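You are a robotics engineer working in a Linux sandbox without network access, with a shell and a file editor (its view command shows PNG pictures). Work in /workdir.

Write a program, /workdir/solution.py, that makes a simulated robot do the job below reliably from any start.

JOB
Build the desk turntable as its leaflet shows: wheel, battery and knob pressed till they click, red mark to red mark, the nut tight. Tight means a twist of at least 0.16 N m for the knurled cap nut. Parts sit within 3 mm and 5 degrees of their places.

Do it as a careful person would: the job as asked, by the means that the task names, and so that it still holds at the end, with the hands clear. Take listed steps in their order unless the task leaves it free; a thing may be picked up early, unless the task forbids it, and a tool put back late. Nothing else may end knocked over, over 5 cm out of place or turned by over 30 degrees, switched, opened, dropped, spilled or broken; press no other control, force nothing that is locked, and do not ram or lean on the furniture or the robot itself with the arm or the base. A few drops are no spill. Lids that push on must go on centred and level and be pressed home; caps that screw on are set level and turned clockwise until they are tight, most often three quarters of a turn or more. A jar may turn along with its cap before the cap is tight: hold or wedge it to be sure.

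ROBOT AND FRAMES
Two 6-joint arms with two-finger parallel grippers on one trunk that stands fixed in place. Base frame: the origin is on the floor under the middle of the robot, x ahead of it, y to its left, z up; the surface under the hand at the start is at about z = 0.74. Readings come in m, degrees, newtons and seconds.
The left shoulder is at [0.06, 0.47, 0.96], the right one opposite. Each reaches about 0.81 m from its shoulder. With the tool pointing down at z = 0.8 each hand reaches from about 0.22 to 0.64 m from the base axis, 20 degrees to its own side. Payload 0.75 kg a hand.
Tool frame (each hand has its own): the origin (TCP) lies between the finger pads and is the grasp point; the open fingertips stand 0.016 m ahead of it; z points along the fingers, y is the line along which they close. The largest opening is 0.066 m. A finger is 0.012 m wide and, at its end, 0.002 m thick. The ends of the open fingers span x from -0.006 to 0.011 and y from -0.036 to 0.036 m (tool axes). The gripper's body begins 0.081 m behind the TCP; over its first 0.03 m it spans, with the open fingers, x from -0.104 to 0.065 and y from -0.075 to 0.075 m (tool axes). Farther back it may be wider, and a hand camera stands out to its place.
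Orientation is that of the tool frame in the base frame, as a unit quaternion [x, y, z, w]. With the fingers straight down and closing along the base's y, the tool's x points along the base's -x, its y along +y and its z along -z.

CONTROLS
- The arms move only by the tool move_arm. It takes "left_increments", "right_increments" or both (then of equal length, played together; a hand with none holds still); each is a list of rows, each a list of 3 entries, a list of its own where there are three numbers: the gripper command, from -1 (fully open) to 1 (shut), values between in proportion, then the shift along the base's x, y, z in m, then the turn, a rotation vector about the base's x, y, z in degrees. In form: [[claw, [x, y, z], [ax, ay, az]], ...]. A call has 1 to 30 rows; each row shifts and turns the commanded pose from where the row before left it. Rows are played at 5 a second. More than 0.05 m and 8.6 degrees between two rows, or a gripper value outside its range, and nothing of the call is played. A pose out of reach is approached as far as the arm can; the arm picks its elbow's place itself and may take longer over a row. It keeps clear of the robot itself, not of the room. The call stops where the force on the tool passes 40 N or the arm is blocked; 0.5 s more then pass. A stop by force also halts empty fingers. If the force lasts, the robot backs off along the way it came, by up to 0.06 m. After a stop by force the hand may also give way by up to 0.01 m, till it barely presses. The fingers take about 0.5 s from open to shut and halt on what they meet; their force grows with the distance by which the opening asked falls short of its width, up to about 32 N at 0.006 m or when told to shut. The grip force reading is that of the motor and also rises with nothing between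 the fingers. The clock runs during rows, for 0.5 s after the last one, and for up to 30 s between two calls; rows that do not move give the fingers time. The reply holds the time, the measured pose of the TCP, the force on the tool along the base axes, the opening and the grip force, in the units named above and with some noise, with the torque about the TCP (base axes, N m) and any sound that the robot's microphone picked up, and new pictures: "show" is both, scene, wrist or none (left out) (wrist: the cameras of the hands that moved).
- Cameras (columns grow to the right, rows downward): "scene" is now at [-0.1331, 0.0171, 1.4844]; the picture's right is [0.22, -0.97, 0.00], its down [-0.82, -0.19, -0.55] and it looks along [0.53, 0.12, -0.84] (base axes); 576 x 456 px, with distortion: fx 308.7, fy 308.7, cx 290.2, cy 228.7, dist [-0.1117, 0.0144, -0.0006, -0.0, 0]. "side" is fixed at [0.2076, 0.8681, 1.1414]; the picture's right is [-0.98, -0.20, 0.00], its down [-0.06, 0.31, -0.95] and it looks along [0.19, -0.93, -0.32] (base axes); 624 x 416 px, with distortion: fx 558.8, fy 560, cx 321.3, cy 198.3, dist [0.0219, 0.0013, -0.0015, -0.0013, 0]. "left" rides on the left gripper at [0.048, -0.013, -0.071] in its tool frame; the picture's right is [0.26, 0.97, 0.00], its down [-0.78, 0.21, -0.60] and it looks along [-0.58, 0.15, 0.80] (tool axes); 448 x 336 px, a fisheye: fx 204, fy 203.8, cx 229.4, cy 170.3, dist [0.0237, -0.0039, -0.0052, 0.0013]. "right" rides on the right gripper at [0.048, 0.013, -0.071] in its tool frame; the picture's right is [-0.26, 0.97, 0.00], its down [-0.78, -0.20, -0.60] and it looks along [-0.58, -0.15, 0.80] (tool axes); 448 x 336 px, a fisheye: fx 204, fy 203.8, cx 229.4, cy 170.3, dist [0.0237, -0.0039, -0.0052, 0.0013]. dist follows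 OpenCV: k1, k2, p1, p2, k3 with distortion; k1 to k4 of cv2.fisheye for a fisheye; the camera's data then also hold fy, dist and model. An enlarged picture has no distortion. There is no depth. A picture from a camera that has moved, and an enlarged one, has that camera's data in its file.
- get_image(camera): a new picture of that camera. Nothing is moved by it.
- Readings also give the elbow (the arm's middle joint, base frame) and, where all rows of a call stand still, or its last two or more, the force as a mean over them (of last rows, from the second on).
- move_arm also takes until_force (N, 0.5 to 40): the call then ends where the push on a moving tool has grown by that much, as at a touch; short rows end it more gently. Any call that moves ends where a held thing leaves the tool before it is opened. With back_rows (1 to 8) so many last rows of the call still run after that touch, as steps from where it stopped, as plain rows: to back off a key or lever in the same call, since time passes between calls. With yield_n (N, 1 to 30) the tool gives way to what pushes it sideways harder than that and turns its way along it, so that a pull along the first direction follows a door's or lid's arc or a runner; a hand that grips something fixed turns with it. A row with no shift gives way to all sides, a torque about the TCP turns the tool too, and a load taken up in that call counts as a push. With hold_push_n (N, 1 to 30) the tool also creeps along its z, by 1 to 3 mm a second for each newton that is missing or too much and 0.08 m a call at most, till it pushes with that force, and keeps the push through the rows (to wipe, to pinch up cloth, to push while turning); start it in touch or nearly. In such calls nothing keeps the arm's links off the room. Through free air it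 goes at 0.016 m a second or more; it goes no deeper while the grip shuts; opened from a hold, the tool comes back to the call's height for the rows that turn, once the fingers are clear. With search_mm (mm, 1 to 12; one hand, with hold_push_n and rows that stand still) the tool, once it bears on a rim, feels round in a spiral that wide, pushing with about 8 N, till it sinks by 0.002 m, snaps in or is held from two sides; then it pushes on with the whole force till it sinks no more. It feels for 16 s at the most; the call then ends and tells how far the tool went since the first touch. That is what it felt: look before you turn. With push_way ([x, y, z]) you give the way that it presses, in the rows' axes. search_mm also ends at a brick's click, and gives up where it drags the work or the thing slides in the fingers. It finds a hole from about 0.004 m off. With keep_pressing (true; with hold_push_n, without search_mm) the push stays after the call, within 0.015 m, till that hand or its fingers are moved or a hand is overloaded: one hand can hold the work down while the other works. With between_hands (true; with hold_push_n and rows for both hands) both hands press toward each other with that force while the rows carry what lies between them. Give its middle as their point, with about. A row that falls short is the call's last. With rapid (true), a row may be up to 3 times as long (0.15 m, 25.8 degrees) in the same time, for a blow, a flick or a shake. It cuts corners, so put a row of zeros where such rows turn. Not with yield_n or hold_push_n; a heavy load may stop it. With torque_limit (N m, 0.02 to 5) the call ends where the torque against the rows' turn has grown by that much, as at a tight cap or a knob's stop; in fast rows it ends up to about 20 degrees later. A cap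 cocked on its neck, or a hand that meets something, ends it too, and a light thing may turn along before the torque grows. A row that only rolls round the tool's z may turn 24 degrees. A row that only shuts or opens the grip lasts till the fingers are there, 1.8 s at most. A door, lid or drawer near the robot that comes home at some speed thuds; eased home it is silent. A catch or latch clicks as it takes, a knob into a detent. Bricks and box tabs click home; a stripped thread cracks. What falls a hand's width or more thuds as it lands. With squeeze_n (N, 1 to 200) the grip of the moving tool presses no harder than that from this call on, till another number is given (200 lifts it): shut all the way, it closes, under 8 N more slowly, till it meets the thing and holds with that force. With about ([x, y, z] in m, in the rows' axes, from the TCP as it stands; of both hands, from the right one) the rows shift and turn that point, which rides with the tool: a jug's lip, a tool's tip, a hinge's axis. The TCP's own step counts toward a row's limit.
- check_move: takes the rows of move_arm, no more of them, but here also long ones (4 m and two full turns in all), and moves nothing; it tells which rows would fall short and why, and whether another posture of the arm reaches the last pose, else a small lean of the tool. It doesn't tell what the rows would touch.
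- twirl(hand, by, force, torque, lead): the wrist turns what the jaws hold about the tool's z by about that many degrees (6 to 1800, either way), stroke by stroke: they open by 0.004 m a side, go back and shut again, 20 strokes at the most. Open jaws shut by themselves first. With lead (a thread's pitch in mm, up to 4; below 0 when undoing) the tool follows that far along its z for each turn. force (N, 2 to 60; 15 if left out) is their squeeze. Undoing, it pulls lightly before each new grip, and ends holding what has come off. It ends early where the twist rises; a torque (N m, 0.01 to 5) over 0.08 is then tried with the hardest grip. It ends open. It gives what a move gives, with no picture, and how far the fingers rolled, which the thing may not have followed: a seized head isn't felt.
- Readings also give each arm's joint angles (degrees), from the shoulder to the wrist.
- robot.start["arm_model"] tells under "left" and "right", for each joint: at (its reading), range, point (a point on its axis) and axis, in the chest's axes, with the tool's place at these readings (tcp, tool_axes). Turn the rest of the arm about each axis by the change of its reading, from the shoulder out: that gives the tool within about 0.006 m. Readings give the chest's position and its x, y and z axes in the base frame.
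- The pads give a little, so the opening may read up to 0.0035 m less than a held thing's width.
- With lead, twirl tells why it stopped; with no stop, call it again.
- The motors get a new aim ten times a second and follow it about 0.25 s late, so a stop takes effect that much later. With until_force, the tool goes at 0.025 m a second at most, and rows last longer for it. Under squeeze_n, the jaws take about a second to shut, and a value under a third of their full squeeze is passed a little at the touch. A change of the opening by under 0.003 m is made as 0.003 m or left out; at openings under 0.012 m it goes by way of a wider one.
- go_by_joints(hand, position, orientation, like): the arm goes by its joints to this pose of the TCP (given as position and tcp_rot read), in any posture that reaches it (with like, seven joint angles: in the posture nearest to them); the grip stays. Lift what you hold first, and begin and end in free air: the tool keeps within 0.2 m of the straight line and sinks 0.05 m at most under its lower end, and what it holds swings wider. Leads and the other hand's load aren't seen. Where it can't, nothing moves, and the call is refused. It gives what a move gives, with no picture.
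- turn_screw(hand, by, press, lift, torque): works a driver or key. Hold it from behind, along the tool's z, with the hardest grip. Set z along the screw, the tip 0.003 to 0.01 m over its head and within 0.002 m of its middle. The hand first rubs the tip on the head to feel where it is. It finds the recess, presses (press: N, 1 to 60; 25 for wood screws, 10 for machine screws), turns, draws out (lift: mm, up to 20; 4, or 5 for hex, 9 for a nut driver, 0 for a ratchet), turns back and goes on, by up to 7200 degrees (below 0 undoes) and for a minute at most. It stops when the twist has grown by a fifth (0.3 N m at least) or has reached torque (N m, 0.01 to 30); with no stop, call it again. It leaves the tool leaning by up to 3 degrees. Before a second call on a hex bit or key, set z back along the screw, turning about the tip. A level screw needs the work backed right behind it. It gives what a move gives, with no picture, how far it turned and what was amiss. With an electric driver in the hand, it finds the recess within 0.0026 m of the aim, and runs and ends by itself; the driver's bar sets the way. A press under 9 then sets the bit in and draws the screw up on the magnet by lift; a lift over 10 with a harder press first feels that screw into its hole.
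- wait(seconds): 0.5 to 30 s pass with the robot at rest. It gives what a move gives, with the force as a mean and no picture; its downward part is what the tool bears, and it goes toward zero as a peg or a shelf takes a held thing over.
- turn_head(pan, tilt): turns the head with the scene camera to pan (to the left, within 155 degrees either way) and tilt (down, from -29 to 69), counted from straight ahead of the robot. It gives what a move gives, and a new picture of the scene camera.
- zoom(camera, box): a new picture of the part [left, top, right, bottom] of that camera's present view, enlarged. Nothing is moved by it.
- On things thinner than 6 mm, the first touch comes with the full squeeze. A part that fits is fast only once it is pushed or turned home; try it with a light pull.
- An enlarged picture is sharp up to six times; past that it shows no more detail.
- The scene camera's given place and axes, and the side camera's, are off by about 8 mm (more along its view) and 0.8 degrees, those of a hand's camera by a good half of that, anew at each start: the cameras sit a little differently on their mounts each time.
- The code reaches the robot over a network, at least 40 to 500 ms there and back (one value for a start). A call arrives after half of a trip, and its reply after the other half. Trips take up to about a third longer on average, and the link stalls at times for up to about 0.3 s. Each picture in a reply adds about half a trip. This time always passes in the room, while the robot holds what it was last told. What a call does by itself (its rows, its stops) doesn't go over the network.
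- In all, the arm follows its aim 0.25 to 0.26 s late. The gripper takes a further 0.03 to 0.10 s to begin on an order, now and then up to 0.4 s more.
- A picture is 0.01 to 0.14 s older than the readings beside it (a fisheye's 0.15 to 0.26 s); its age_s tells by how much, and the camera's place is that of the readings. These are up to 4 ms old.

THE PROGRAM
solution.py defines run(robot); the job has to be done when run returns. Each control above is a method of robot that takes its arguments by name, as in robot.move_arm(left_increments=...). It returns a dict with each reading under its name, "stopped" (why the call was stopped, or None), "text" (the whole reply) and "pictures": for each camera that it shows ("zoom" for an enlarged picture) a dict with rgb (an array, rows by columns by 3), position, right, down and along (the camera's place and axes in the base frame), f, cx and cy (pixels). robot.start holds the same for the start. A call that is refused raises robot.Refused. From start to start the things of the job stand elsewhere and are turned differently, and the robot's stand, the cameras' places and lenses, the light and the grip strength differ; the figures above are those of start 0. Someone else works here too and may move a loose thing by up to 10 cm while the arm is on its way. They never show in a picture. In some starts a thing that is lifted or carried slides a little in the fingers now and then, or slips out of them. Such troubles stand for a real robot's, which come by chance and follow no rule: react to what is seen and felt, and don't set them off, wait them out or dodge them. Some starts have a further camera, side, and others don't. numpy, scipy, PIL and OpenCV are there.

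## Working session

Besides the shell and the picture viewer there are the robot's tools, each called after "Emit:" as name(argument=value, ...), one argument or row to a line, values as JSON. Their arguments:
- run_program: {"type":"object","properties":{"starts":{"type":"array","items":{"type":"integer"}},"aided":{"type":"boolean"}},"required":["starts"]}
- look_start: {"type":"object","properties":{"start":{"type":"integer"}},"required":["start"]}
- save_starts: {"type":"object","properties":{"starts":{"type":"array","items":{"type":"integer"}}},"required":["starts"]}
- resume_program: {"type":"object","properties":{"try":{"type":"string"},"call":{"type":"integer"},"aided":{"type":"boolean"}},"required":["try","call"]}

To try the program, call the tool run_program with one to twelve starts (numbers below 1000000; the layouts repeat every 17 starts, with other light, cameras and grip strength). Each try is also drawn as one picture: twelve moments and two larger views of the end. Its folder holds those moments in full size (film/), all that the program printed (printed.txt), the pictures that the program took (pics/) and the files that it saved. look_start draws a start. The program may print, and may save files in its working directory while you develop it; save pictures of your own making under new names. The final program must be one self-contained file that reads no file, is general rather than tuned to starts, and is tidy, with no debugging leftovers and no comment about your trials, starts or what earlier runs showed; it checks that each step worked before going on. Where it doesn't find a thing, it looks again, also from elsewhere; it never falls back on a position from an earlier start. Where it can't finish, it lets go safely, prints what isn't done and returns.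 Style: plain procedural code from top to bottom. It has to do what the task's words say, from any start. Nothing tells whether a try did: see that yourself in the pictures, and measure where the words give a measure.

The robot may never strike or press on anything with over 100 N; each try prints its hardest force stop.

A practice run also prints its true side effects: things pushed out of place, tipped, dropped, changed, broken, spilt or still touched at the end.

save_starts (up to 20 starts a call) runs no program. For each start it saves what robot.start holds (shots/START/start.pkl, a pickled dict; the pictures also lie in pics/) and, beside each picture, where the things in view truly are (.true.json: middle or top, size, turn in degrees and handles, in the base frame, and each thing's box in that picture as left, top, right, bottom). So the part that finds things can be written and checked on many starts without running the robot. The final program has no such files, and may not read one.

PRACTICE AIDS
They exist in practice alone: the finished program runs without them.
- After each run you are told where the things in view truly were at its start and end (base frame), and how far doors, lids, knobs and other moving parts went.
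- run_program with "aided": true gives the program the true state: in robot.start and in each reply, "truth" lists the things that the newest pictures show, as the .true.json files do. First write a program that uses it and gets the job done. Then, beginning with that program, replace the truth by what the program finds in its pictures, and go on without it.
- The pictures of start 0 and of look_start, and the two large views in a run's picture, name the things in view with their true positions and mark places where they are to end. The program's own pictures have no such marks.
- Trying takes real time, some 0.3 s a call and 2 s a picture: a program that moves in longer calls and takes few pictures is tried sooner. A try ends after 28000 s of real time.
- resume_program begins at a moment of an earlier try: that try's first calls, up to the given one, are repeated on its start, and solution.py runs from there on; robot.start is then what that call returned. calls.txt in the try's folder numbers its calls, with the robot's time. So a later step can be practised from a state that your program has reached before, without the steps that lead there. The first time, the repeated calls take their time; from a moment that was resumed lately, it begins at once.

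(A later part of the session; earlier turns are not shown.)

```bash
cd /workdir; cat src/5_*.py
```

```text
# ---------------------------------------------------------------- finding things

CELL = 2.0
PALE = ('roller', 'nut')
GAZES = [(0, 50), (6, 46), (-6, 54)]
GROUND = np.dstack(np.meshgrid(np.arange(140, 800, CELL), np.arange(-520, 520, CELL), [TABLE], indexing='ij'))


def overview(robot):
    """The whole work place in one view, made of two enlarged pictures."""
    view, other = [look(robot, 'scene', [400, y, TABLE], 245) for y in (215, -215)]
    height, width = view['image'].shape[:2]
    scale = view['f'] / other['f']
    corner = view['centre'] - scale * other['centre']
    image = cv2.warpAffine(other['image'], np.c_[scale * np.eye(2), corner], (int(corner[0] + scale * width), height),
                           flags=cv2.INTER_CUBIC, borderMode=cv2.BORDER_REPLICATE)
    seam = np.s_[:, width - 8:width - 3]
    gain = float(np.median((view['image'][seam] + 1) / (image[seam] + 1)))
    image *= max(gain, 1)
    image[:, :width - 3] = view['image'][:, :width - 3] / min(gain, 1)
    view['image'] = image
    view['mat'] = mat_colour(view, GROUND[60:240, 130:390])
    return view


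def log_colours(rgb):
    logs = np.log(np.maximum(rgb, 0) + 8)
    return np.stack([logs[..., 0] - logs[..., 1], logs[..., 2] - logs[..., 1], logs.mean(-1)], -1)


def mat_colour(view, points):
    """The usual colour at these points of the table; its hue is taken from pixels that are not overexposed."""
    points = points.reshape(-1, 3)[::7]
    points = points[in_picture(view, project(view, points))]
    points = points[~hidden(points, view['camera'][:3, 3], view['blinds'], 5)]
    if len(points) < 10:
        return np.zeros(3)
    rgb = sample(view, project(view, points)[None])[0]
    colours = log_colours(rgb)
    off = norm(colours[:, :2] - np.median(colours[:, :2], 0), axis=1)
    usual = off <= max(0.06, np.percentile(off, 20))
    unclipped = usual & (rgb.max(1) <= max(246, np.percentile(rgb[usual].max(1), 10)))
    return np.r_[np.median(colours[unclipped, :2], 0), np.median(colours[usual, 2])]


def tones(view, rgb):
    """Colours of the view against that of its mat, and whether all channels, or any, are overexposed."""
    if 'mat' not in view:
        view['mat'] = mat_colour(view, GROUND[WORLD['bare'] > 0])
    return np.concatenate([log_colours(rgb) - view['mat'], np.stack([rgb.min(-1), rgb.max(-1)], -1) > 240], -1)


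def likeness(kind, colours):
    tone, spread = TONES[kind]
    match = np.exp(-(((colours[..., :3] - tone) / spread) ** 2).sum(-1) / 2)
    return np.maximum(match, colours[..., 3] * (kind in PALE)).astype('f4')


def is_mat(colours):
    glare = np.clip(colours[..., 2], 0, 0.06) + 0.04 * colours[..., 4]
    return (np.abs(colours[..., 0]) < 0.05) & (np.abs(colours[..., 1] + glare) < 0.05 + glare) & (colours[..., 2] > -0.6)


def silhouette(shape, X, view):
    """The pixels that the shape covers in the view."""
    mask = np.zeros(view['image'].shape[:2], 'u1')
    cv2.fillConvexPoly(mask, cv2.convexHull(project(view, apply(X, shape['edges'][:, 0])).round().astype('i4')), 1)
    return mask


def chart_table(view):
    """Maps the bare mat, the work area that it spans up to the line of tape, and the leaflet that stands at its back."""
    pixels = project(view, GROUND)
    colours = tones(view, sample(view, pixels))
    bare = cv2.morphologyEx((is_mat(colours) & in_picture(view, pixels)).astype('u1'), cv2.MORPH_OPEN, np.ones((3, 3)))
    tape = cv2.HoughLines((1 - bare) & np.roll(bare, 9, 1) & np.roll(bare, -9, 1), 1, np.radians(0.5), 80)
    for distance, slant in [] if tape is None else tape[0]:
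        rows, columns = np.indices(bare.shape)
        bare[np.abs(columns * np.cos(slant) + rows * np.sin(slant) - distance) < 2] = 0
    labels = cv2.connectedComponents(bare, connectivity=4)[1]
    middle = labels[60:240, 180:340]
    cells = np.argwhere(labels == np.bincount(middle[middle > 0]).argmax())
    area = cv2.fillConvexPoly(np.zeros_like(bare), cv2.convexHull(cells[:, ::-1].astype('i4')), 1)
    paper = (likeness('roller', colours) > 0.1) & (GROUND[..., 0] > 560) & (cv2.dilate(area, np.ones((121, 1))) > 0)
    paper = cv2.morphologyEx(paper.astype('u1'), cv2.MORPH_OPEN, np.ones((1, 5)))
    paper = cv2.morphologyEx(paper, cv2.MORPH_CLOSE, np.ones((1, 5)))
    count, labels, stats, _ = cv2.connectedComponentsWithStats(paper)
    cells = np.argwhere(np.isin(labels, [k for k in range(1, count) if stats[k, cv2.CC_STAT_WIDTH] * CELL > 120]))
    WORLD.update(leaflet=[], area=area, around=cv2.dilate(area, np.ones((1, 101))))
    if len(cells):
        hull = cv2.convexHull(cells[:, ::-1].astype('i4'))[:, 0]
        foot = GROUND[hull[:, 1], hull[:, 0]]
        WORLD['leaflet'] = solid(np.r_[foot, foot + [120, 0, 250]])['solids']
        for scope in ('area', 'around'):
            cv2.fillConvexPoly(WORLD[scope], hull, 0)
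    WORLD['bare'] = bare & area
    WORLD['colours'] = cv2.GaussianBlur(tones(view, sample(view, project(view, GROUND + 20 * UP)))[..., :3], (0, 0), 1)


def kind_of(name):
    return name.split()[0]


def middle_of(kind, X):
    return apply(X, MIDDLES[kind])


def corners(kind, X):
    return apply(X, SHAPES[kind]['edges'][:, 0])


def resting(kind, rest, x, y, floor=TABLE):
    """The pose of a thing that lies in that way with its middle over x, y."""
    R = rest @ shift(-MIDDLES[kind])
    return shift([x, y, floor - corners(kind, R)[:, 2].min()]) @ R


def floor_under(point):
    """The height of the table, the base's plate or the holder's at this point."""
    for kind, half, height in (('base', (125, 75), 14), ('holder', (30, 90), 12)):
        if kind in THINGS and (np.abs(apply(inv(THINGS[kind]), point)[:2]) < half).all():
            return TABLE + height
    return TABLE


def fitted_shapes():
    return [moved(SHAPES[STEPS[step][0]], THINGS['base'] @ STEPS[step][1]) for step in WORLD['done'] if 'base' in THINGS]


def shape_of(kind):
    """A thing's shape; the base's has the parts that are fitted to it."""
    if kind != 'base':
        return SHAPES[kind]
    return join(SHAPES['base'], *[moved(SHAPES[STEPS[step][0]], STEPS[step][1]) for step in WORLD['done']])


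def attitudes(kind, view, askew):
    """The turns in which a thing may lie, in groups: one for each way of resting and, if askew, one for leaning.
    Each group comes with how much it is doubted and how far the thing may tilt from it.
    The head's camera can't tell a round thing that is upside down from one that is upright."""
    rests = [(rest, period) for rest, period in RESTS[kind] if rest is not UPSIDE_DOWN or view['source'] != 'scene']
    groups = [([turn(2, yaw) @ rest for yaw in np.arange(0, period or 1, 5 if SIZES[kind] > 60 else 15)], 0.03 * rank, 1)
              for rank, (rest, period) in enumerate(rests)]
    if askew:
        spins = np.arange(0, {'motor': 90, 'battery': 180, 'guard': 360}.get(kind, 1), 22.5)
        tilts = range(10, 80 if kind == 'platter' else 180, 20)
        groups.append(([turn(2, yaw) @ turn(1, tilt) @ turn(2, spin)
                        for yaw, tilt, spin in product(range(0, 360, 20), tilts, spins)], 0.1, 10))
    return groups


def recognise(kind, view, point, radius, blinds=(), askew=False):
    """The pose of the thing that best fits the view within radius of the point, and how well it fits.
    The head's camera is too far off to tell heights, so what it sees is put on its floor."""
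    shape, eye = shape_of(kind), view['camera'][:3, 3]
    shrink = int(np.clip(SIZES[kind] * view['f'] / norm(point - eye) / 12, 1, 5))
    reaches = 3 * shrink + 2, 2 * shrink + 1, 3
    floors = {TABLE} if SIZES[kind] > 90 else {TABLE, floor_under(point + unit(eye - point) * 10), floor_under(point)}
    trials = []
    for rests, rarity, tilt in attitudes(kind, view, askew):
        found = []
        for rest, floor in product(rests, floors):
            height = middle_of(kind, resting(kind, rest, 0, 0, floor))[2]
            x, y, _ = point + (eye - point) * (height - point[2]) / (eye - point)[2]
            match, X = slide(shape, resting(kind, rest, x, y, floor), view, radius, blinds, shrink)
            doubt = rarity + 0.1 * (len(floors) > 1 and floor != floor_under(middle_of(kind, X)))
            found.append((match - doubt, doubt, floor, X))
        for _, doubt, floor, X in sorted(found, key=lambda trial: -trial[0])[:4 if tilt == 1 else 16]:
            X, quality = fit(shape, X, [view], (6, 6, min(tilt, 6), tilt, tilt, 10), blinds, reaches, None, min(shrink + 1, 4))
            ray, gap = middle_of(kind, X) - eye, corners(kind, X)[:, 2].min() - floor
            if view['source'] == 'scene' and (tilt == 1 or gap < 0):
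                X = shift(-ray * gap / ray[2]) @ X
            trials.append((X, quality - doubt))
    return best_of(trials)


def colour_match(kind, X, view):
    """How well the thing's colour fills its place in the view and ends there, from 0 to 1."""
    inside = silhouette(SHAPES[kind], X, view)
    if not inside.any():
        return 0.0
    reach = 2 * int(np.sqrt(inside.sum()) / 12) + 5
    ring = cv2.dilate(inside, np.ones((reach, reach))) - cv2.dilate(inside, np.ones((3, 3)))
    on_plate = SIZES[kind] < 90 and floor_under(middle_of(kind, X)) > TABLE
    within, around = [np.mean(likeness(kind, colours) > np.maximum(0.15, on_plate * likeness('base', colours)))
                      for colours in (tones(view, view['image'][mask > 0]) for mask in (inside, ring))]
    return min(within / (0.2 if kind in ('motor', 'base') else 0.55), 1) * (1 - around)


def candidates(kind, view, scope, plates):
    """The places in the scope that have most of the thing's colour, other things left out but for the plates named."""
    taken = [moved(SHAPES[kind_of(name)], X) for name, X in THINGS.items() if name not in plates]
    free = np.ones(view['image'].shape[:2], 'u1')
    for shape in taken + fitted_shapes():
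        free &= 1 - silhouette(shape, np.eye(4), view)
    height = np.clip(MIDDLES[kind][2], 12, 14 if SIZES[kind] > 60 else 35)
    pixels = project(view, GROUND + height * UP)
    free = cv2.remap(cv2.erode(free, np.ones((5, 5))), *pixels.astype('f4').transpose(2, 0, 1), cv2.INTER_NEAREST)
    score = likeness(kind, tones(view, sample(view, pixels))) * free * in_picture(view, pixels) * scope
    score = cv2.GaussianBlur(score, (0, 0), SIZES[kind] / CELL / 3)
    peaks = np.argwhere((score >= cv2.dilate(score, np.ones((9, 9)))) & (score > 0.04))
    peaks = peaks[np.argsort(-score[tuple(peaks.T)])[:2 if SIZES[kind] > 40 else 6]]
    return [GROUND[i, j] + height * UP for i, j in peaks]


def read_label(X, view, expected):
    """Turns the battery's pose so that its red mark is where the view shows it, or else out of sight and as expected."""
    spots = np.array([[[x, y, 30] for x in (-5, 0, 5) for y in (17, 19, 21)]])
    trials = []
    for flip in (np.eye(4), turn(2, 180), turn(1, 180), turn(0, 180)):
        Y = X @ shift(MIDDLES['battery']) @ flip @ shift(-MIDDLES['battery'])
        points = apply(Y, spots)
        facing = unit(view['camera'][:3, 3] - points[0, 4]) @ Y[:3, 2]
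        rgb = sample(view, project(view, points))[0]
        red = np.mean(rgb[:, 0] > 1.15 * rgb[:, 1:].max(1) + 5)
        agreement = 0.01 * (2 * Y[:3, 2] @ expected[:3, 2] + Y[:3, 1] @ expected[:3, 1])
        trials.append((Y, 1 + red if red > 0.3 and facing > 0 else agreement - max(facing - 0.35, 0)))
    return best_of(trials)[0]


def read_skirt(X, view):
    """Turns the guard's pose round if the view shows its colour where the skirt would then be, rather than now."""
    eye, votes = view['camera'][:3, 3], []
    poses = X, X @ turn(2, 180)
    for Y, other in (poses, poses[::-1]):
        points = apply(Y, [[16.3, y, z] for y in range(-31, 32, 2) for z in range(1, 41, 2)])
        telling = (in_picture(view, project(view, points)) & ~hidden(points, eye, view['blinds'] + obstacles('guard'), 1)
                   & ~hidden(points + 100 * unit(points - eye), eye, moved(SHAPES['guard'], other)['solids'], 1))
        yellow = tones(view, sample(view, project(view, points)[None]))[0, telling, 1] < -0.5
        votes.append(np.sum(2 * yellow - 1))
    return poses[int(votes[1] > votes[0])]


def read_shaft(X, view):
    """Turns the motor's pose so that its shaft is where the view shows it, or else out of sight."""
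    trials = []
    for Y in (X, X @ shift(30 * UP) @ UPSIDE_DOWN):
        body = moved(block(28, 28, 0, 29.4), Y)['solids']
        shows = len(outline(SHAFT, Y, view, body, 2)[0]) > 8
        trials.append((Y, fit(SHAFT, Y, [view], [1] * 6, body, (4, 3), spacing=2)[1] if shows else 0.25))
    return best_of(trials)[0]


def right_way_round(kind, X, view, expected):
    """Tells apart the poses that give the battery, or a motor that has tipped over, much the same outline."""
    if kind == 'battery':
        return read_label(X, view, expected)
    return read_shaft(X, view) if kind == 'motor' and X[2, 2] < 0.8 else X


def cell_of(points):
    """The row and the column of GROUND under each point."""
    cells = np.round((points[..., :2] - GROUND[0, 0, :2]) / CELL).astype(int)
    return tuple(np.moveaxis(np.clip(cells, 0, np.array(GROUND.shape[:2]) - 1), -1, 0))


def widened(cells, margin):
    """A map of the table in which everything is wider by a margin."""
    size = 2 * int(margin / CELL) + 1
    return cv2.dilate(cells, cv2.getStructuringElement(cv2.MORPH_ELLIPSE, (size, size)))


def plausible(kind, X, but=None):
    """Whether the thing could lie there without being in the room of another."""
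    others = obstacles(but)
    middles = np.array([body[2] for body in others]).reshape(-1, 3)
    return (not inside(middles, moved(SHAPES[kind], X)['solids'], -4).any()
            and inside(corners(kind, X), others, -4).mean() < 0.1)


def whereabouts(name):
    """The cells where a thing can be: the work area, or once it has been picked up,
    its place then and whatever has changed since."""
    if name not in WORLD['picked']:
        return cv2.erode(WORLD['area'] | np.roll(WORLD['area'], -15, 1), np.ones((5, 5)))
    colours, place = WORLD['picked'][name]
    changed = (norm((WORLD['colours'] - colours) / [0.08, 0.08, 0.2], axis=2) > 1).astype('u1')
    changed = cv2.morphologyEx(changed, cv2.MORPH_OPEN, np.ones((4, 4)))
    return WORLD['around'] & (widened(changed, 16) | (norm((GROUND - place)[..., :2], axis=2) < 30))


def may_lean(name):
    """Whether the thing may have slipped from a hand, and so lie askew."""
    return name in WORLD['picked'] and name != 'base'


def search(robot, name, view, scope):
    """Looks for a thing on the mat and on the plates, and closely at the likeliest places.
    A place where a hand has looked for it in vain comes last."""
    kind, askew = kind_of(name), may_lean(name)
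    plates, trials = ('base', 'holder') if askew else ('holder',), []
    for point in np.unique(candidates(kind, view, scope, ()) + candidates(kind, view, scope, plates), axis=0):
        X, quality = recognise(kind, view, point, 0.6 * SIZES[kind], (), askew)
        score = quality * colour_match(kind, X, view)
        if score > 0.2 and scope[cell_of(middle_of(kind, X))] and plausible(kind, X):
            trials.append((score - sum(norm(X[:3, 3] - place) < 15 for place in WORLD['in vain'].get(kind, [])), X))
    for _, X in sorted(trials, key=lambda trial: -trial[0]):
        middle = middle_of(kind, X)
        close = look(robot, view['source'], middle, max(SIZES[kind], 100))
        X, quality = recognise(kind, close, middle, 8, obstacles(), askew)
        rivals = [recognise(other, close, middle, 8, obstacles())[1] for other in PALE if kind in PALE and other != kind]
        if quality * colour_match(kind, X, close) > 0.35 and plausible(kind, X) and quality > max(rivals, default=0):
            THINGS[name] = read_skirt(X, close) if kind == 'guard' else right_way_round(kind, X, close, X)
            return


def obstacles(but=None):
    """The solids of all things but the one named, the fitted parts among them."""
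    lying = [moved(SHAPES[kind_of(name)], X) for name, X in THINGS.items() if name != but]
    return join(*lying, *fitted_shapes())['solids']


def still_there(name, view):
    kind, X = kind_of(name), THINGS[name]
    Y, quality = fit(shape_of(kind), X, [view], (4, 4, 0.5, 0.5, 0.5, 3), obstacles(but=name), (5, 3), spacing=3)
    moved_by = norm(corners(kind, Y) - corners(kind, X), axis=1).max()
    return quality > 0.55 and moved_by < 5 and colour_match(kind, Y, view) > 0.4


def missing():
    """The things that are neither known to lie somewhere, nor in a hand, nor fitted."""
    known = [*THINGS, *WORLD['done'].values(), *[arm['part'] for arm in ARMS.values()]]
    return [name for name in NAMES if name not in known]


def survey(robot):
    """Parks the arms and brings the places of the things up to date.
    A thing that shows nowhere may be hidden, so it keeps its place until a hand has looked there."""
    for hand in SIDE:
        park(robot, hand)
    view = overview(robot)
    chart_table(view)
    doubtful = {name: THINGS[name] for name in THINGS if not still_there(name, view)}
    for name in doubtful:
        del THINGS[name]
    for name in missing():
        search(robot, name, view, whereabouts(name))
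        if name in doubtful and name not in THINGS and plausible(kind_of(name), doubtful[name]):
            THINGS[name] = doubtful[name]


def shift_gaze(robot):
    """Turns the head to its next way of looking at the table."""
    pan, tilt = GAZES[WORLD['gazes'] % len(GAZES)]
    WORLD['gazes'] += 1
    WORLD['lens'] = robot.turn_head(pan=pan, tilt=tilt)['pictures']['scene']


def pointing(azimuth, tilt=0):
    """The tool pointing down, leaning out by tilt toward the azimuth, its camera looking that way."""
    return turn(2, azimuth) @ turn(1, 180 - tilt)


def lean(hand, point):
    """The tilt with which the hand easily reaches the point."""
    return np.clip((norm((point - shoulder(hand))[:2]) - 510) / 3, 0, 40)


def viewpoint(hand, point, swing, tilt, distance):
    """The tool pose whose camera looks at the point from that far."""
    T = pointing(heading(point - shoulder(hand)) + swing, tilt)
    return shift(point - apply(T @ ARMS[hand]['eye'], [0, 0, distance])) @ T


def look_around(robot, kinds):
    """Passes the hands' cameras over the table, and beyond the work area, until things of these kinds are found."""
    for hand, side in SIDE.items():
        for x, y in ((340, 230), (340, 20), (560, 20), (560, 230)):
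            if any(kind_of(name) in kinds for name in missing()):
                point = np.array([x, side * y, TABLE])
                travel(robot, hand, viewpoint(hand, point, 0, lean(hand, point) / 3, 300))
                view = look(robot, hand, point, 190)
                for name in missing():
                    search(robot, name, view, WORLD['around'])
        park(robot, hand)
```

```bash
cd /workdir; cat src/6_*.py
```

```text
# ---------------------------------------------------------------- planning

PINCH = np.array([2.5, 0.0, 11.0])   # where the pads take hold, in the tool's frame
PLAY = 13.0                          # how much wider than a part the jaws open round it
SLANTWISE = 7                        # the cost of a grip across a roller's corner
ROUND = ('roller', 'bearing', 'wheel', 'platter', 'nut', 'knob')


def spins(count):
    return np.array([turn(2, a) for a in np.arange(count) * 360 / count])


# The turns that leave a part as good as it was.
SYMMETRIES = {kind: spins(24 if kind in ROUND else 4 if kind == 'motor' else 1) for kind in SHAPES}
SYMMETRIES['roller'] = np.concatenate([spins(24), turn(1, 180) @ spins(24)])

# Where a part may be pinched (the fingers close along y of that frame), its width there, and what that costs.
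HOLDS = {
    'base': [(shift(SPINDLE + z * UP) @ S, width, cost) for z, width, cost in ((53, 10, 0), (62, 36, 20)) for S in spins(12)],
    'roller': [(np.eye(4), 24, 0), (turn(0, 90), 25.4, 1)] + [(turn(0, a), 25.4, SLANTWISE) for a in (30, -30, 60, -60)],
    'motor': [(shift(18 * UP), 28, 0), (shift(20 * UP) @ turn(0, 90), 40, 3)]
    + [(shift(38 * UP) @ turn(2, a), 5, 3) for a in (22.5, 45, 67.5)],
    'bearing': [(shift(16 * UP), 26, 0), (shift(13.5 * UP) @ turn(0, 90), 27, 3)],
    'wheel': [(shift(9.5 * UP), 30, 0)],
    'platter': [(shift(20 * UP), 36, 0)],
    'nut': [(shift([-1.5, 0, 10]), 28, 0)],
    'guard': [(shift(53 * UP) @ S, width, cost) for S, width, cost in zip(spins(4), (40, 12) * 2, (0.5, 0) * 2)],
    'knob': [(shift(12 * UP), 22, 0)],
    'battery': [(shift(18 * UP) @ S, width, 0) for S, width in zip(spins(4), (50, 22) * 2)]
    + [(shift(15 * UP) @ turn(0, a), 30, 0) for a in (90, -90)],
}

# A grip is the tool's pose in the part's frame, the part's width, and the grip's cost.
GRIPS = {kind: [(H @ turn(1, pitch) @ shift(-PINCH), width, cost) for H, width, cost in holds
                for pitch in np.arange(0, 360, 7.5)] for kind, holds in HOLDS.items()}


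def hand_points(opening):
    """Points over the fingers, the hand's camera and the face of the gripper's body."""
    finger = [[x, opening / 2 + y, z] for z in np.r_[17, np.arange(13, -81, -6)]
              for x in np.linspace(np.interp(z, [-45, -35, 17], [-24, -20, -2.5]),
                                   np.interp(z, [-45, -30, 17], [28, 21, 7.8]), 4 if z > -10 else 8)
              for y in (np.interp(z, [-35, 17], [5, 0]), np.interp(z, [-35, 17], [26, 2]))]
    body = [[x, y, -78] for x in np.linspace(-107, 68, 21) for y in np.linspace(-78, 78, 19) if abs(x) < 40 or abs(y) < 40]
    camera = [[x, y, -61] for x in (38, 48, 58) for y in np.linspace(-24, 24, 7)]
    return np.concatenate([finger, np.array(finger) * [1, -1, 1], body, camera])


def relief(solids):
    """The height of the solids' tops over each cell of the table."""
    heights = np.full(GROUND.shape[:2], TABLE, 'f4')
    for normals, distances, middle, radius in solids:
        (top, left), (bottom, right) = cell_of(middle - radius), cell_of(middle + radius)
        box = np.s_[top:bottom + 1, left:right + 1]
        rise = np.where(np.abs(normals[:, 2]) < 1e-4, 1e-4, normals[:, 2])
        z = (distances + 1 - GROUND[box][..., :2] @ normals[:, :2].T) / rise
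        roof, floor = z[..., rise > 0].min(-1), z[..., rise < 0].max(-1)
        heights[box] = np.maximum(heights[box], np.where(roof > floor, roof, 0))
    return heights


def reliefs(but):
    """The heights round a part that is to be handled, with no margin and with two wider ones."""
    heights = relief(obstacles(but) + WORLD['leaflet'])
    return [widened(heights, margin) for margin in (0, 4, 8)]


def body_gap(tools):
    """How much room the hand has before the robot's own stand at each tool pose."""
    balls = np.array([[x, side * y, z, r] for x, y, z, r in ((0, 11, -153, 91), (2, 21, -70, 101), (-115, 18, -110, 49))
                      for side in (1, -1)])
    middles = balls[:, :3] @ tools[:, :3, :3].transpose(0, 2, 1) + tools[:, None, :3, 3]
    return (norm(np.maximum(middles[..., [0, 2]] - [131, 803], 0), axis=2) - balls[:, 3]).min(1)


def strain(hand, kind, tools, slack=0):
    """How awkward each tool pose is for the arm with such a part; infinite where it is out of reach.
    The platter is too heavy for a stretched arm. A pose like one that has not worked costs more."""
    _, upper, elbow, roll, pitch, spin = np.abs(inverse(hand, tools) - ARMS[hand]['zero']).T
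    tilt = np.degrees(np.arccos(np.clip(-tools[:, 2, 2], -1, 1)))
    gap = body_gap(tools)
    lever = norm((tools[:, :3, 3] - shoulder(hand))[:, :2], axis=1) * (kind == 'platter')
    cost = ((tilt / 40) ** 2 + (roll / 120) ** 2 + (spin / 160) ** 4 + 15 * tools[:, 2, 1] ** 2
            + sum(np.maximum([(upper - 62) / 4, (70 - elbow) / 25, (35 - pitch) / 20, (32 - gap) / 8,
                              (lever - 580) / 40], 0) ** 2))
    for T in ARMS[hand]['setbacks']:
        cost += 3 * ((norm(tools[:, :3, 3] - T[:3, 3], axis=1) < 25) & (norm(tools[:, :3, :3] - T[:3, :3], axis=(1, 2)) < 0.5))
    margin = np.min([(69.5 - upper) * 3, (elbow - 32) / 2, 150 - elbow, 120 - roll, (pitch - 15) * 3, 115 - pitch,
                     (160 - spin) / 3, gap, (685 - lever) / 3], 0)
    return np.where(margin > -slack, cost, np.inf)


def crowding(tools, width, heights):
    """How near the open hand comes to other things at each tool pose; infinite where it would touch."""
    points = hand_points(min(width + PLAY, WIDEST)) @ tools[:, :3, :3].transpose(0, 2, 1) + tools[:, None, :3, 3]
    cells = cell_of(points)
    touch, near, nearish = [(points[..., 2] < level[cells] + gap).any(1) for level, gap in zip(heights, (0.5, 1.5, 2))]
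    return np.where(touch, np.inf, 2 * near + 0.5 * nearish)


def levelled(kind, X):
    """A round part's pose, turned about its axis so that its y lies level."""
    if kind not in ROUND or abs(X[2, 2]) > 0.99:
        return X
    y = unit(np.cross(UP, X[:3, 2]))
    return pose(np.c_[np.cross(y, X[:3, 2]), y, X[:3, 2]], X[:3, 3])


def options(kind, X, heights, seating=False):
    """For each hand and grip: the least cost of holding the part at pose X, and the tool's pose for it.
    Seating takes a steeper tool and no slantwise grip, and the base's far end has to show beside the platter."""
    grips, widths, costs = map(np.array, zip(*GRIPS[kind]))
    tools = levelled(kind, X) @ SYMMETRIES[kind] @ grips[:, None]
    most_tilt = 61 if not seating else 3 if kind == 'nut' else 47
    usable = (-tools[..., 2, 2] > np.cos(np.radians(most_tilt))) & (np.abs(tools[..., 2, 1]) < 0.3)
    usable[(costs == SLANTWISE) & seating] = False
    cost = np.full((2,) + usable.shape, np.inf)
    if usable.any():
        cost[:, usable] = [strain(hand, kind, tools[usable]) for hand in SIDE]
    for width in set(widths):
        chosen = np.isfinite(cost).any(0) & (widths == width)[:, None]
        cost[:, chosen] += crowding(tools[chosen], width, heights)
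    if seating and kind == 'platter':
        cost += 3 * (tools[..., :3, 0] @ X[:3, 0]) ** 2
    return (cost.min(2) + costs).ravel(), tools[np.arange(len(grips)), cost.argmin(2)].reshape(-1, 4, 4)


def free_spots(name, heights, shunned):
    """A few places with room for the part and the fingers, spread over the arms' easy reach."""
    kind = kind_of(name)
    own = relief(moved(SHAPES[kind], THINGS[name])['solids']) > TABLE if name in THINGS else False
    free = (heights[0] <= TABLE) & ((WORLD['bare'] > 0) | own) & ~shunned
    room = cv2.distanceTransform(free.astype('u1'), cv2.DIST_L2, 5) * CELL - SIZES[kind] + 10 * (kind == 'guard')
    cost = np.where(room > 8, np.maximum(36 - room, 0) * 8 + np.maximum(330 - GROUND[..., 0], 0), np.inf)
    spots = []
    for x, y in ((330, 0), (330, 200), (330, -200), (430, 200), (430, -200), (460, 0)):
        total = cost + norm(GROUND[..., :2] - [x, y], axis=2)
        best = np.unravel_index(total.argmin(), total.shape)
        if np.isfinite(total[best]):
            spots.append(GROUND[best])
    return spots


def waypoints(name, X, heights, shunned):
    """The poses in which the part, now at pose X, could be set down for the time being."""
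    kind = kind_of(name)
    rests = RESTS[kind][:2 if kind == 'roller' else 1]
    if kind == 'battery':
        rests = [(turn(1, angle), 360) for angle in (-90, 0, 90)]
    elif kind != 'roller' and X[2, 2] < 0.5:
        rests += [(rest, 360) for rest, _ in RESTS[kind] if rest is ON_SIDE]
    return [resting(kind, turn(2, yaw) @ rest, x, y) for x, y, _ in free_spots(name, heights, shunned)
            for rest, period in rests for yaw in np.arange(0, period or 1, 30)]


def unready(kind, X):
    """The cost of seating a part straight from pose X: the battery is first stood up, so that its mark can be seen."""
    return np.inf if kind == 'battery' and X[2, 2] < 0.9 else 0


def plan(name, seat, shunned=None):
    """The next move that takes a part toward its seat; with cells to shun, out of them to a place on the way.
    Returns the hand, the grip, the tool's poses at both ends, and the place on the table unless it is the seat."""
    kind, heights = kind_of(name), reliefs(but=name)
    pick, pick_tools = options(kind, THINGS[name], heights)
    put, put_tools = options(kind, seat, heights, seating=True)
    ends = [(put + (unready(kind, THINGS[name]) if shunned is None else np.inf), put_tools, None)]
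    if np.min(pick + ends[0][0]) > 5 and kind != 'base':
        places = waypoints(name, THINGS[name], heights, np.zeros(heights[0].shape, bool) if shunned is None else shunned)
        stops = [options(kind, X, heights) for X in places]
        costs = np.array([cost for cost, _ in stops]).reshape(-1, len(put))
        onward = direct = np.array([put + unready(kind, X) for X in places]).reshape(costs.shape)
        for _ in range(4):
            remaining = np.minimum((costs + onward).min(1), 60) + 3
            onward = np.minimum(direct, (costs + remaining[:, None]).min(0, initial=np.inf))
        ends += [(cost + rest, tools, X) for (cost, tools), rest, X in zip(stops, remaining, places)]
    cost, tools, place = min(ends, key=lambda end: np.min(pick + end[0]))
    best = np.argmin(pick + cost)
    if not np.isfinite(pick + cost)[best]:
        return None
    hand, grip = divmod(best, len(GRIPS[kind]))
    return {'hand': list(SIDE)[hand], 'grip': GRIPS[kind][grip][0], 'width': GRIPS[kind][grip][1],
            'pick': pick_tools[best], 'put': tools[best], 'place': place, 'cost': (pick + cost)[best]}


def footprint(poses, margin):
    """The cells that the base sweeps between these poses."""
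    rim = np.concatenate([apply(X, rectangle(250 + 2 * margin, 150 + 2 * margin, 0, r=12 + margin)) for X in poses])
    hull = cv2.convexHull(np.c_[cell_of(rim)[::-1]].astype('i4'))
    return cv2.fillConvexPoly(np.zeros(GROUND.shape[:2], 'u1'), hull, 1) > 0


def in_the_way(cells):
    return [name for name, X in THINGS.items()
            if name != 'base' and cells[cell_of(corners(kind_of(name), X))].any()]


def awkwardness(X):
    """How hard the seats of a base at pose X are to reach for the nearer arm, the nut's above all,
    and how hard it is for one arm to bring the platter."""
    seats = np.array([apply(X, seat[:3, 3]) for _, seat in STEPS])
    reaches = np.array([norm((seats - shoulder(hand))[:, :2], axis=1) for hand in SIDE])
    spindle = reaches[:, [kind for kind, _ in STEPS].index('nut')]
    platter = [norm((THINGS['platter'][:3, 3] - shoulder(hand))[:2]) if 'platter' in THINGS else 0 for hand in SIDE]
    return (np.sum((np.maximum(reaches.min(0) - 530, 0) / 50) ** 2) + (max(spindle.min() - 530, 0) / 15) ** 2
            + max(np.maximum(spindle, platter).min() - 600, 0) / 15)


def corridor(X, Y):
    return footprint([X, Y], 2) | footprint([twisted(X, offset(Y, X) * 0.3, X[:3, 3]), Y], 12)


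def choose_stand():
    """Where the base should stand: in easy reach, at the end of a straight way with little in it."""
    X = THINGS['base']
    tolls = {'platter': 8, 'guard': 2, **dict.fromkeys(WORLD['stuck'], 30), 'holder': 100}
    trials = [(awkwardness(X) - 2, X)]
    for x in range(310, 480, 15):
        for y in range(-120, 200, 15):
            Y = pose(X[:3, :3], [x, y, X[2, 3]])
            if WORLD['area'][footprint([Y], 20)].all():
                toll = sum(tolls.get(name, 1) for name in in_the_way(corridor(X, Y)))
                trials.append((awkwardness(Y) + toll + norm((Y - X)[:2, 3]) / 150, Y))
    return min(trials, key=lambda trial: trial[0])[1]
```

```bash
cd /workdir; W=200 ./lg 031_start91 470 535 . | head -90
```

```text
471 press 4 err[ 0.2 -0.4 -0.7 -0.1 -0.2 0.1] F[-0.3 -1.3 -1.7]
472 set_jaws 25.00 4 w25.0
473 glide err[ 0.2 -0. -1.8 0.1 -0.1 -0.1] F[-0.3 -1.6 -3.5]
474 find_base <50.0,0.0,14.0 t0.0 y0> -> . [[0.77]] <359.5,42.5,740.5 t0.3 y-61>
474 check_seat 8 -> (<384.0,-1.6,753.9 t0.3 y-61> True) [[0.88]] [ 0. -0.4 -0.7 -0. -0.4 0.2]
474 mount 
474 advance 
475 glide err[-0.1 -0.1 -2.1 0. 0. 0.2] F[ 0.1 1.2 -3.4]
478 survey missing []
478 plan knob -> {hand=left width=22 pick=<360.6,204.1,763.3 t15.1 y77> put=<365.9,-67.7,778.1 t15.1 y104> place=None cost=0.97} 
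478 advance knob 9
478 pick knob <366.0,-68.2,754.8 t0.3 y-61> None
478 plan knob None -> {hand=left width=22 pick=<360.6,204.1,763.3 t15.1 y77> put=<365.9,-67.7,778.1 t15.1 y104> place=None cost=0.97} 
480 travel err[-1.2 0.7 -2.1 0.1 -0. 0. ] F[ 2. -1.1 3.1]
481 inspect knob -> 0.49 [[0.82, 0.88]] <359.8,202.8,740.1 t0.5 y50>
482 glide err[ 0.7 0.2 -0.8 -0. -0.4 -0.1] F[-0.8 0.3 2.3]
482 settle err[ 0.7 0.2 -0.8 -0. -0.4 -0.1] F[-0.8 0.3 2.3]
483 glide err[-0.1 1.3 -0.4 0.4 0.1 0.1] F[-2.7 2.9 3.8]
483 settle err[-0.1 1.3 -0.4 0.4 0.1 0.1] F[-2.7 2.9 3.8]
484 set_jaws 0 5 w21.0
484 pick -> {hand=left width=22 pick=<359.9,203.4,762.9 t15.5 y77> put=<365.9,-67.7,778.1 t15.1 y104> place=None cost=0.97 pose=<359.8,202.8,739.6 t0.5 y50>} 
485 glide err[-0.6 0.7 -2.1 0.4 0.2 0.3] F[ 2. -1.3 -4.9]
486 travel err[-1.1 2.2 -1.8 0.3 0.1 0.1] F[ 1.1 -1.2 2.9]
486 mount 9
486 insert 9
487 find_held [[0.84]] [ 4.8 0.1 22.8] z[-14.5 0.1 -55.4] w21.0
488 find_base <100.0,-48.0,14.0 t0.0 y0> False -> . [[0.81]] <359.9,42.3,740.1 t0.1 y-61>
489 glide err[-0.1 0.5 -0.8 0. -0.1 0.1] F[-4.1 7. 0.5]
489 settle err[-0.1 0.5 -0.8 0. -0.1 0.1] F[-4.1 7. 0.5]
490 glide err[ 0.3 -0.2 1.5 -0.1 -0.2 0.2] F[-5.2 7.2 2.8]
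491 glide err[ 0.3 -0.5 2.1 -0.1 -0.2 0.1] F[0.1 0.6 2.4]
491 lower_in knob <365.7,-67.4,777.3 t14.6 y104> 
491 insert -> <365.7,-67.4,777.3 t14.6 y104> 
493 press 12 err[ 0.3 0.5 1.6 -0.7 -0.2 0. ] F[ 8. -14.4 -0.8]
495 press 18 err[-1.2 5.9 -5. 0.9 0.7 0. ] F[-0.5 0.8 -0.4]
497 press 25 err[-1.2 6.1 -4.9 0.6 0.5 0.1] F[ 6.9 -10.2 -1. ]
499 press 32 err[-1.7 7.1 -5.1 1.1 0.6 0.1] F[ 6.4 -8.9 2.5]
500 set_jaws 35.00 4 w35.2
501 glide err[-0.8 1.9 -0.9 0.5 0.3 0.1] F[ 1.8 -3.5 -4. ]
501 click_home 9 1
502 find_base <100.0,-48.0,14.0 t0.0 y0> -> . [[0.82]] <359.4,43.3,741.4 t0.1 y-61>
502 check_seat 9 -> (<365.6,-66.6,758.4 t1.1 y-61> False) [[0.8]] [ 0.2 0.6 2.8 0.9 -0.8 0. ]
502 tap_home knob <365.6,-66.6,758.4 t1.1 y-61> 1
503 travel err[-1.3 0.6 -2.5 0.4 0.5 0.2] F[ 0.3 -0.3 2.9]
503 settle err[-1.3 0.6 1.5 0.4 0.5 0.2] F[ 0.3 -0.3 2.9]
504 glide err[-1.6 1. 0.4 0.2 0.3 -0.1] F[-0.8 0.2 4.2]
506 press 12 err[-1.8 2.4 -0.8 1. 0.2 -0.9] F[0.5 0.5 0.7]
508 press 18 err[-1.6 3.2 -1. 1.6 -0.1 -1.6] F[-1. 0.8 0.1]
510 press 25 err[-2.6 3.6 -1.2 2.3 -0.3 -2. ] F[-2.7 5.5 -0.5]
511 << move_arm stopped in row 13 (left hand): the force on the tool passed its limit at 43 N (the readings are from after the stop); 
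512 press 32 err[-2.7 3.9 -1.4 2.8 -0.5 -2. ] F[ 0.9 -1.2 -0.5]
513 set_jaws 35.00 4 w35.5
514 glide err[ 0.6 0. -1.2 0. -0. 0.4] F[-0.6 0.2 -4.7]
514 tap_home 
515 find_base <100.0,-48.0,14.0 t0.0 y0> -> . [[0.75]] <359.0,43.9,740.5 t0.1 y-61>
515 check_seat 9 -> (<365.4,-66.2,757.6 t1.5 y-61> False) [[0.78]] [ 0. 0.3 2.9 1.5 -0.5 0. ]
515 tap_home knob <365.4,-66.2,757.6 t1.5 y-61> 1
516 travel err[-0.8 -0.9 1.1 -0.2 0.2 0.1] F[ 0.3 -1.4 2.6]
517 glide err[-1.1 -0.1 0.1 0. 0.4 0.1] F[ 0.1 -1.3 1.5]
517 settle err[-1.1 -0.1 0.1 0. 0.4 0.1] F[ 0.1 -1.3 1.5]
518 glide err[ 0. -1. 1.8 -0.2 -0. -0.1] F[-0.6 0.6 3.1]
520 press 12 err[0.3 0.7 1.2 0.8 0.1 0.3] F[ 0.4 -3.5 -0.1]
522 press 18 err[3.3 2.9 0.8 0.9 0.4 0.6] F[-0.5 1.4 0.2]
524 heard snap
524 press 25 err[4.1 2.7 3.3 1.5 0.3 0.5] F[-0.9 4. -0.5]
525 set_jaws 35.00 4 w35.5
526 glide err[ 0.7 0.2 -2.2 0.2 0. 0.5] F[-0.7 1.1 -3.8]
526 tap_home 
526 click_home 
526 mount 
526 advance 
527 glide err[ 1.2 -0.7 -1.1 -0.1 -0.2 0.4] F[ 0.3 0.9 -4.5]
530 survey missing []
530 plan battery -> {hand=right width=30 pick=<365.7,-318.8,762.3 t0.6 y131> put=<432.2,-198.7,762.0 t0.0 y-150> place=<422.5,-187.0,751.0 t90.0 y120> cost=9.89} 
530 advance battery 10
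530 pick battery <429.2,-31.6,748.7 t0.1 y-61> None
530 plan battery None -> {hand=right width=30 pick=<365.7,-318.8,762.3 t0.6 y131> put=<432.2,-198.7,762.0 t0.0 y-150> place=<422.5,-187.0,751.0 t90.0 y120> cost=9.89} 
531 travel err[-3. -1.2 -1. 0.4 0.3 0.1] F[0.3 0.5 4.4]
532 inspect battery -> 1.01 [[0.76]] <377.5,-307.9,751.7 t90.0 y130>
533 glide err[-0.3 -0.9 -0.7 0.6 0.1 -0.1] F[0.9 0.8 3.1]
533 settle err[-0.3 -0.9 -0.7 0.6 0.1 -0.1] F[0.9 0.8 3.1]
534 glide err[-0.3 0.2 -0.8 0.1 0.2 0.2] F[-3.6 -1.1 3.3]
534 settle err[-0.3 0.2 -0.8 0.1 0.2 0.2] F[-3.6 -1.1 3.3]
535 set_jaws 0 5 w29.0
535 pick -> {hand=right width=30 pick=<367.7,-319.5,761.7 t1.6 y131> put=<432.2,-198.7,762.0 t0.0 y-150> place=<422.5,-187.0,751.0 t90.0 y120> cost=9.89 pose=<377.5,-307.9,750.7 t90.0 y130>} 
```

```bash
cd /workdir; python3 -m pyflakes dev/main.py 2>&1 | head; python3 -m pycodestyle --max-line-length=125 dev/main.py 2>&1 | head; cat ed.py; python3 - <<'E'
import ast,re
src=open('dev/main.py').read()
t=ast.parse(src)
names=[]
for n in t.body:
    if isinstance(n,ast.FunctionDef): names.append(n.name)
    elif isinstance(n,ast.Assign):
        for tg in n.targets:
            for x in ast.walk(tg):
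                if isinstance(x,ast.Name): names.append(x.id)
uses={}
for x in ast.walk(t):
    if isinstance(x,ast.Name) and isinstance(x.ctx,ast.Load): uses[x.id]=uses.get(x.id,0)+1
print('unused',[n for n in names if not uses.get(n)])
top=set(names)
for n in t.body:
    if isinstance(n,ast.FunctionDef):
        loc={x.id for x in ast.walk(n) if isinstance(x,ast.Name) and isinstance(x.ctx,ast.Store)}|{a.arg for a in n.args.args}
        ld={x.id for x in ast.walk(n) if isinstance(x,ast.Name) and isinstance(x.ctx,ast.Load)}
        if loc&top: print('shadow',n.name,loc&top)
        if loc-ld-{'_'}: print('unusedlocal',n.name,loc-ld-{'_'})
for i,l in enumerate(src.split('\n'),1):
    if len(l)>120: print(i,len(l),l.strip()[:60])
E
```

```text
python3.13: No module named pyflakes
python3.13: No module named pycodestyle
def sub(f,a,b):
    import glob
    f=glob.glob(f'/workdir/src/{f}*.py')[0]
    s=open(f).read(); assert s.count(a)==1,(f,a,s.count(a)); open(f,'w').write(s.replace(a,b))
def func(f,name,new):
    import glob,re
    f=glob.glob(f'/workdir/src/{f}*.py')[0]
    s=open(f).read(); m=re.search(r'^def '+name+r'\(.*?(?=\n\n\n|\n*\Z)',s,re.S|re.M); assert m,name
    open(f,'w').write(s[:m.start()]+new.strip('\n')+s[m.end():] if new else s[:m.start()]+s[m.end()+3:])
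unused ['run']
shadow rectangle {'corners'}
shadow inverse {'lean'}
shadow edges_across {'line'}
shadow attitudes {'spins'}
shadow colour_match {'inside'}
shadow strain {'roll'}
shadow plan {'pick'}
291 121 mark([[-16.66, 3.91, -25], [-2.5, 0.07, 16], [7.76, 0.15, 17
728 121 return (np.abs(colours[..., 0]) < 0.05) & (np.abs(colours[..
739 121 """Maps the bare mat, the work area that it spans up to the 
794 121 return [moved(SHAPES[STEPS[step][0]], THINGS['base'] @ STEPS
809 121 groups = [([turn(2, yaw) @ rest for yaw in np.arange(0, peri
836 127 X, quality = fit(shape, X, [view], (6, 6, min(tilt, 6), tilt
874 121 """Turns the battery's pose so that its red mark is where th
894 121 telling = (in_picture(view, project(view, points)) & ~hidden
968 121 rivals = [recognise(other, close, middle, 8, obstacles())[1]
1062 126 'base': [(shift(SPINDLE + z * UP) @ S, width, cost) for z, w
1063 121 'roller': [(np.eye(4), 24, 0), (turn(0, 90), 25.4, 1)] + [(t
1087 123 body = [[x, y, -78] for x in np.linspace(-107, 68, 21) for y
1130 127 cost += 3 * ((norm(tools[:, :3, 3] - T[:3, 3], axis=1) < 25)
1212 121 places = waypoints(name, THINGS[name], heights, np.zeros(hei
1286 121 trials.append(fit(views[-1]['shape'], X, views, [4, 4, 4, 0.
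1430 124 cost = strain(hand, kind_of(name), target[None], slack=3) + 
1519 121 ENTRY = {'roller': 14.5, 'motor': 6.5, 'bearing': 66.7, 'whe
1527 121 """Brings the base's pose up to date by the hand's camera, w
1903 122 audit(robot, [step for step in WORLD['done'] if STEPS[step][
1912 123 wanted = ['base'] + [STEPS[step][0] for step in steps_due()[
```

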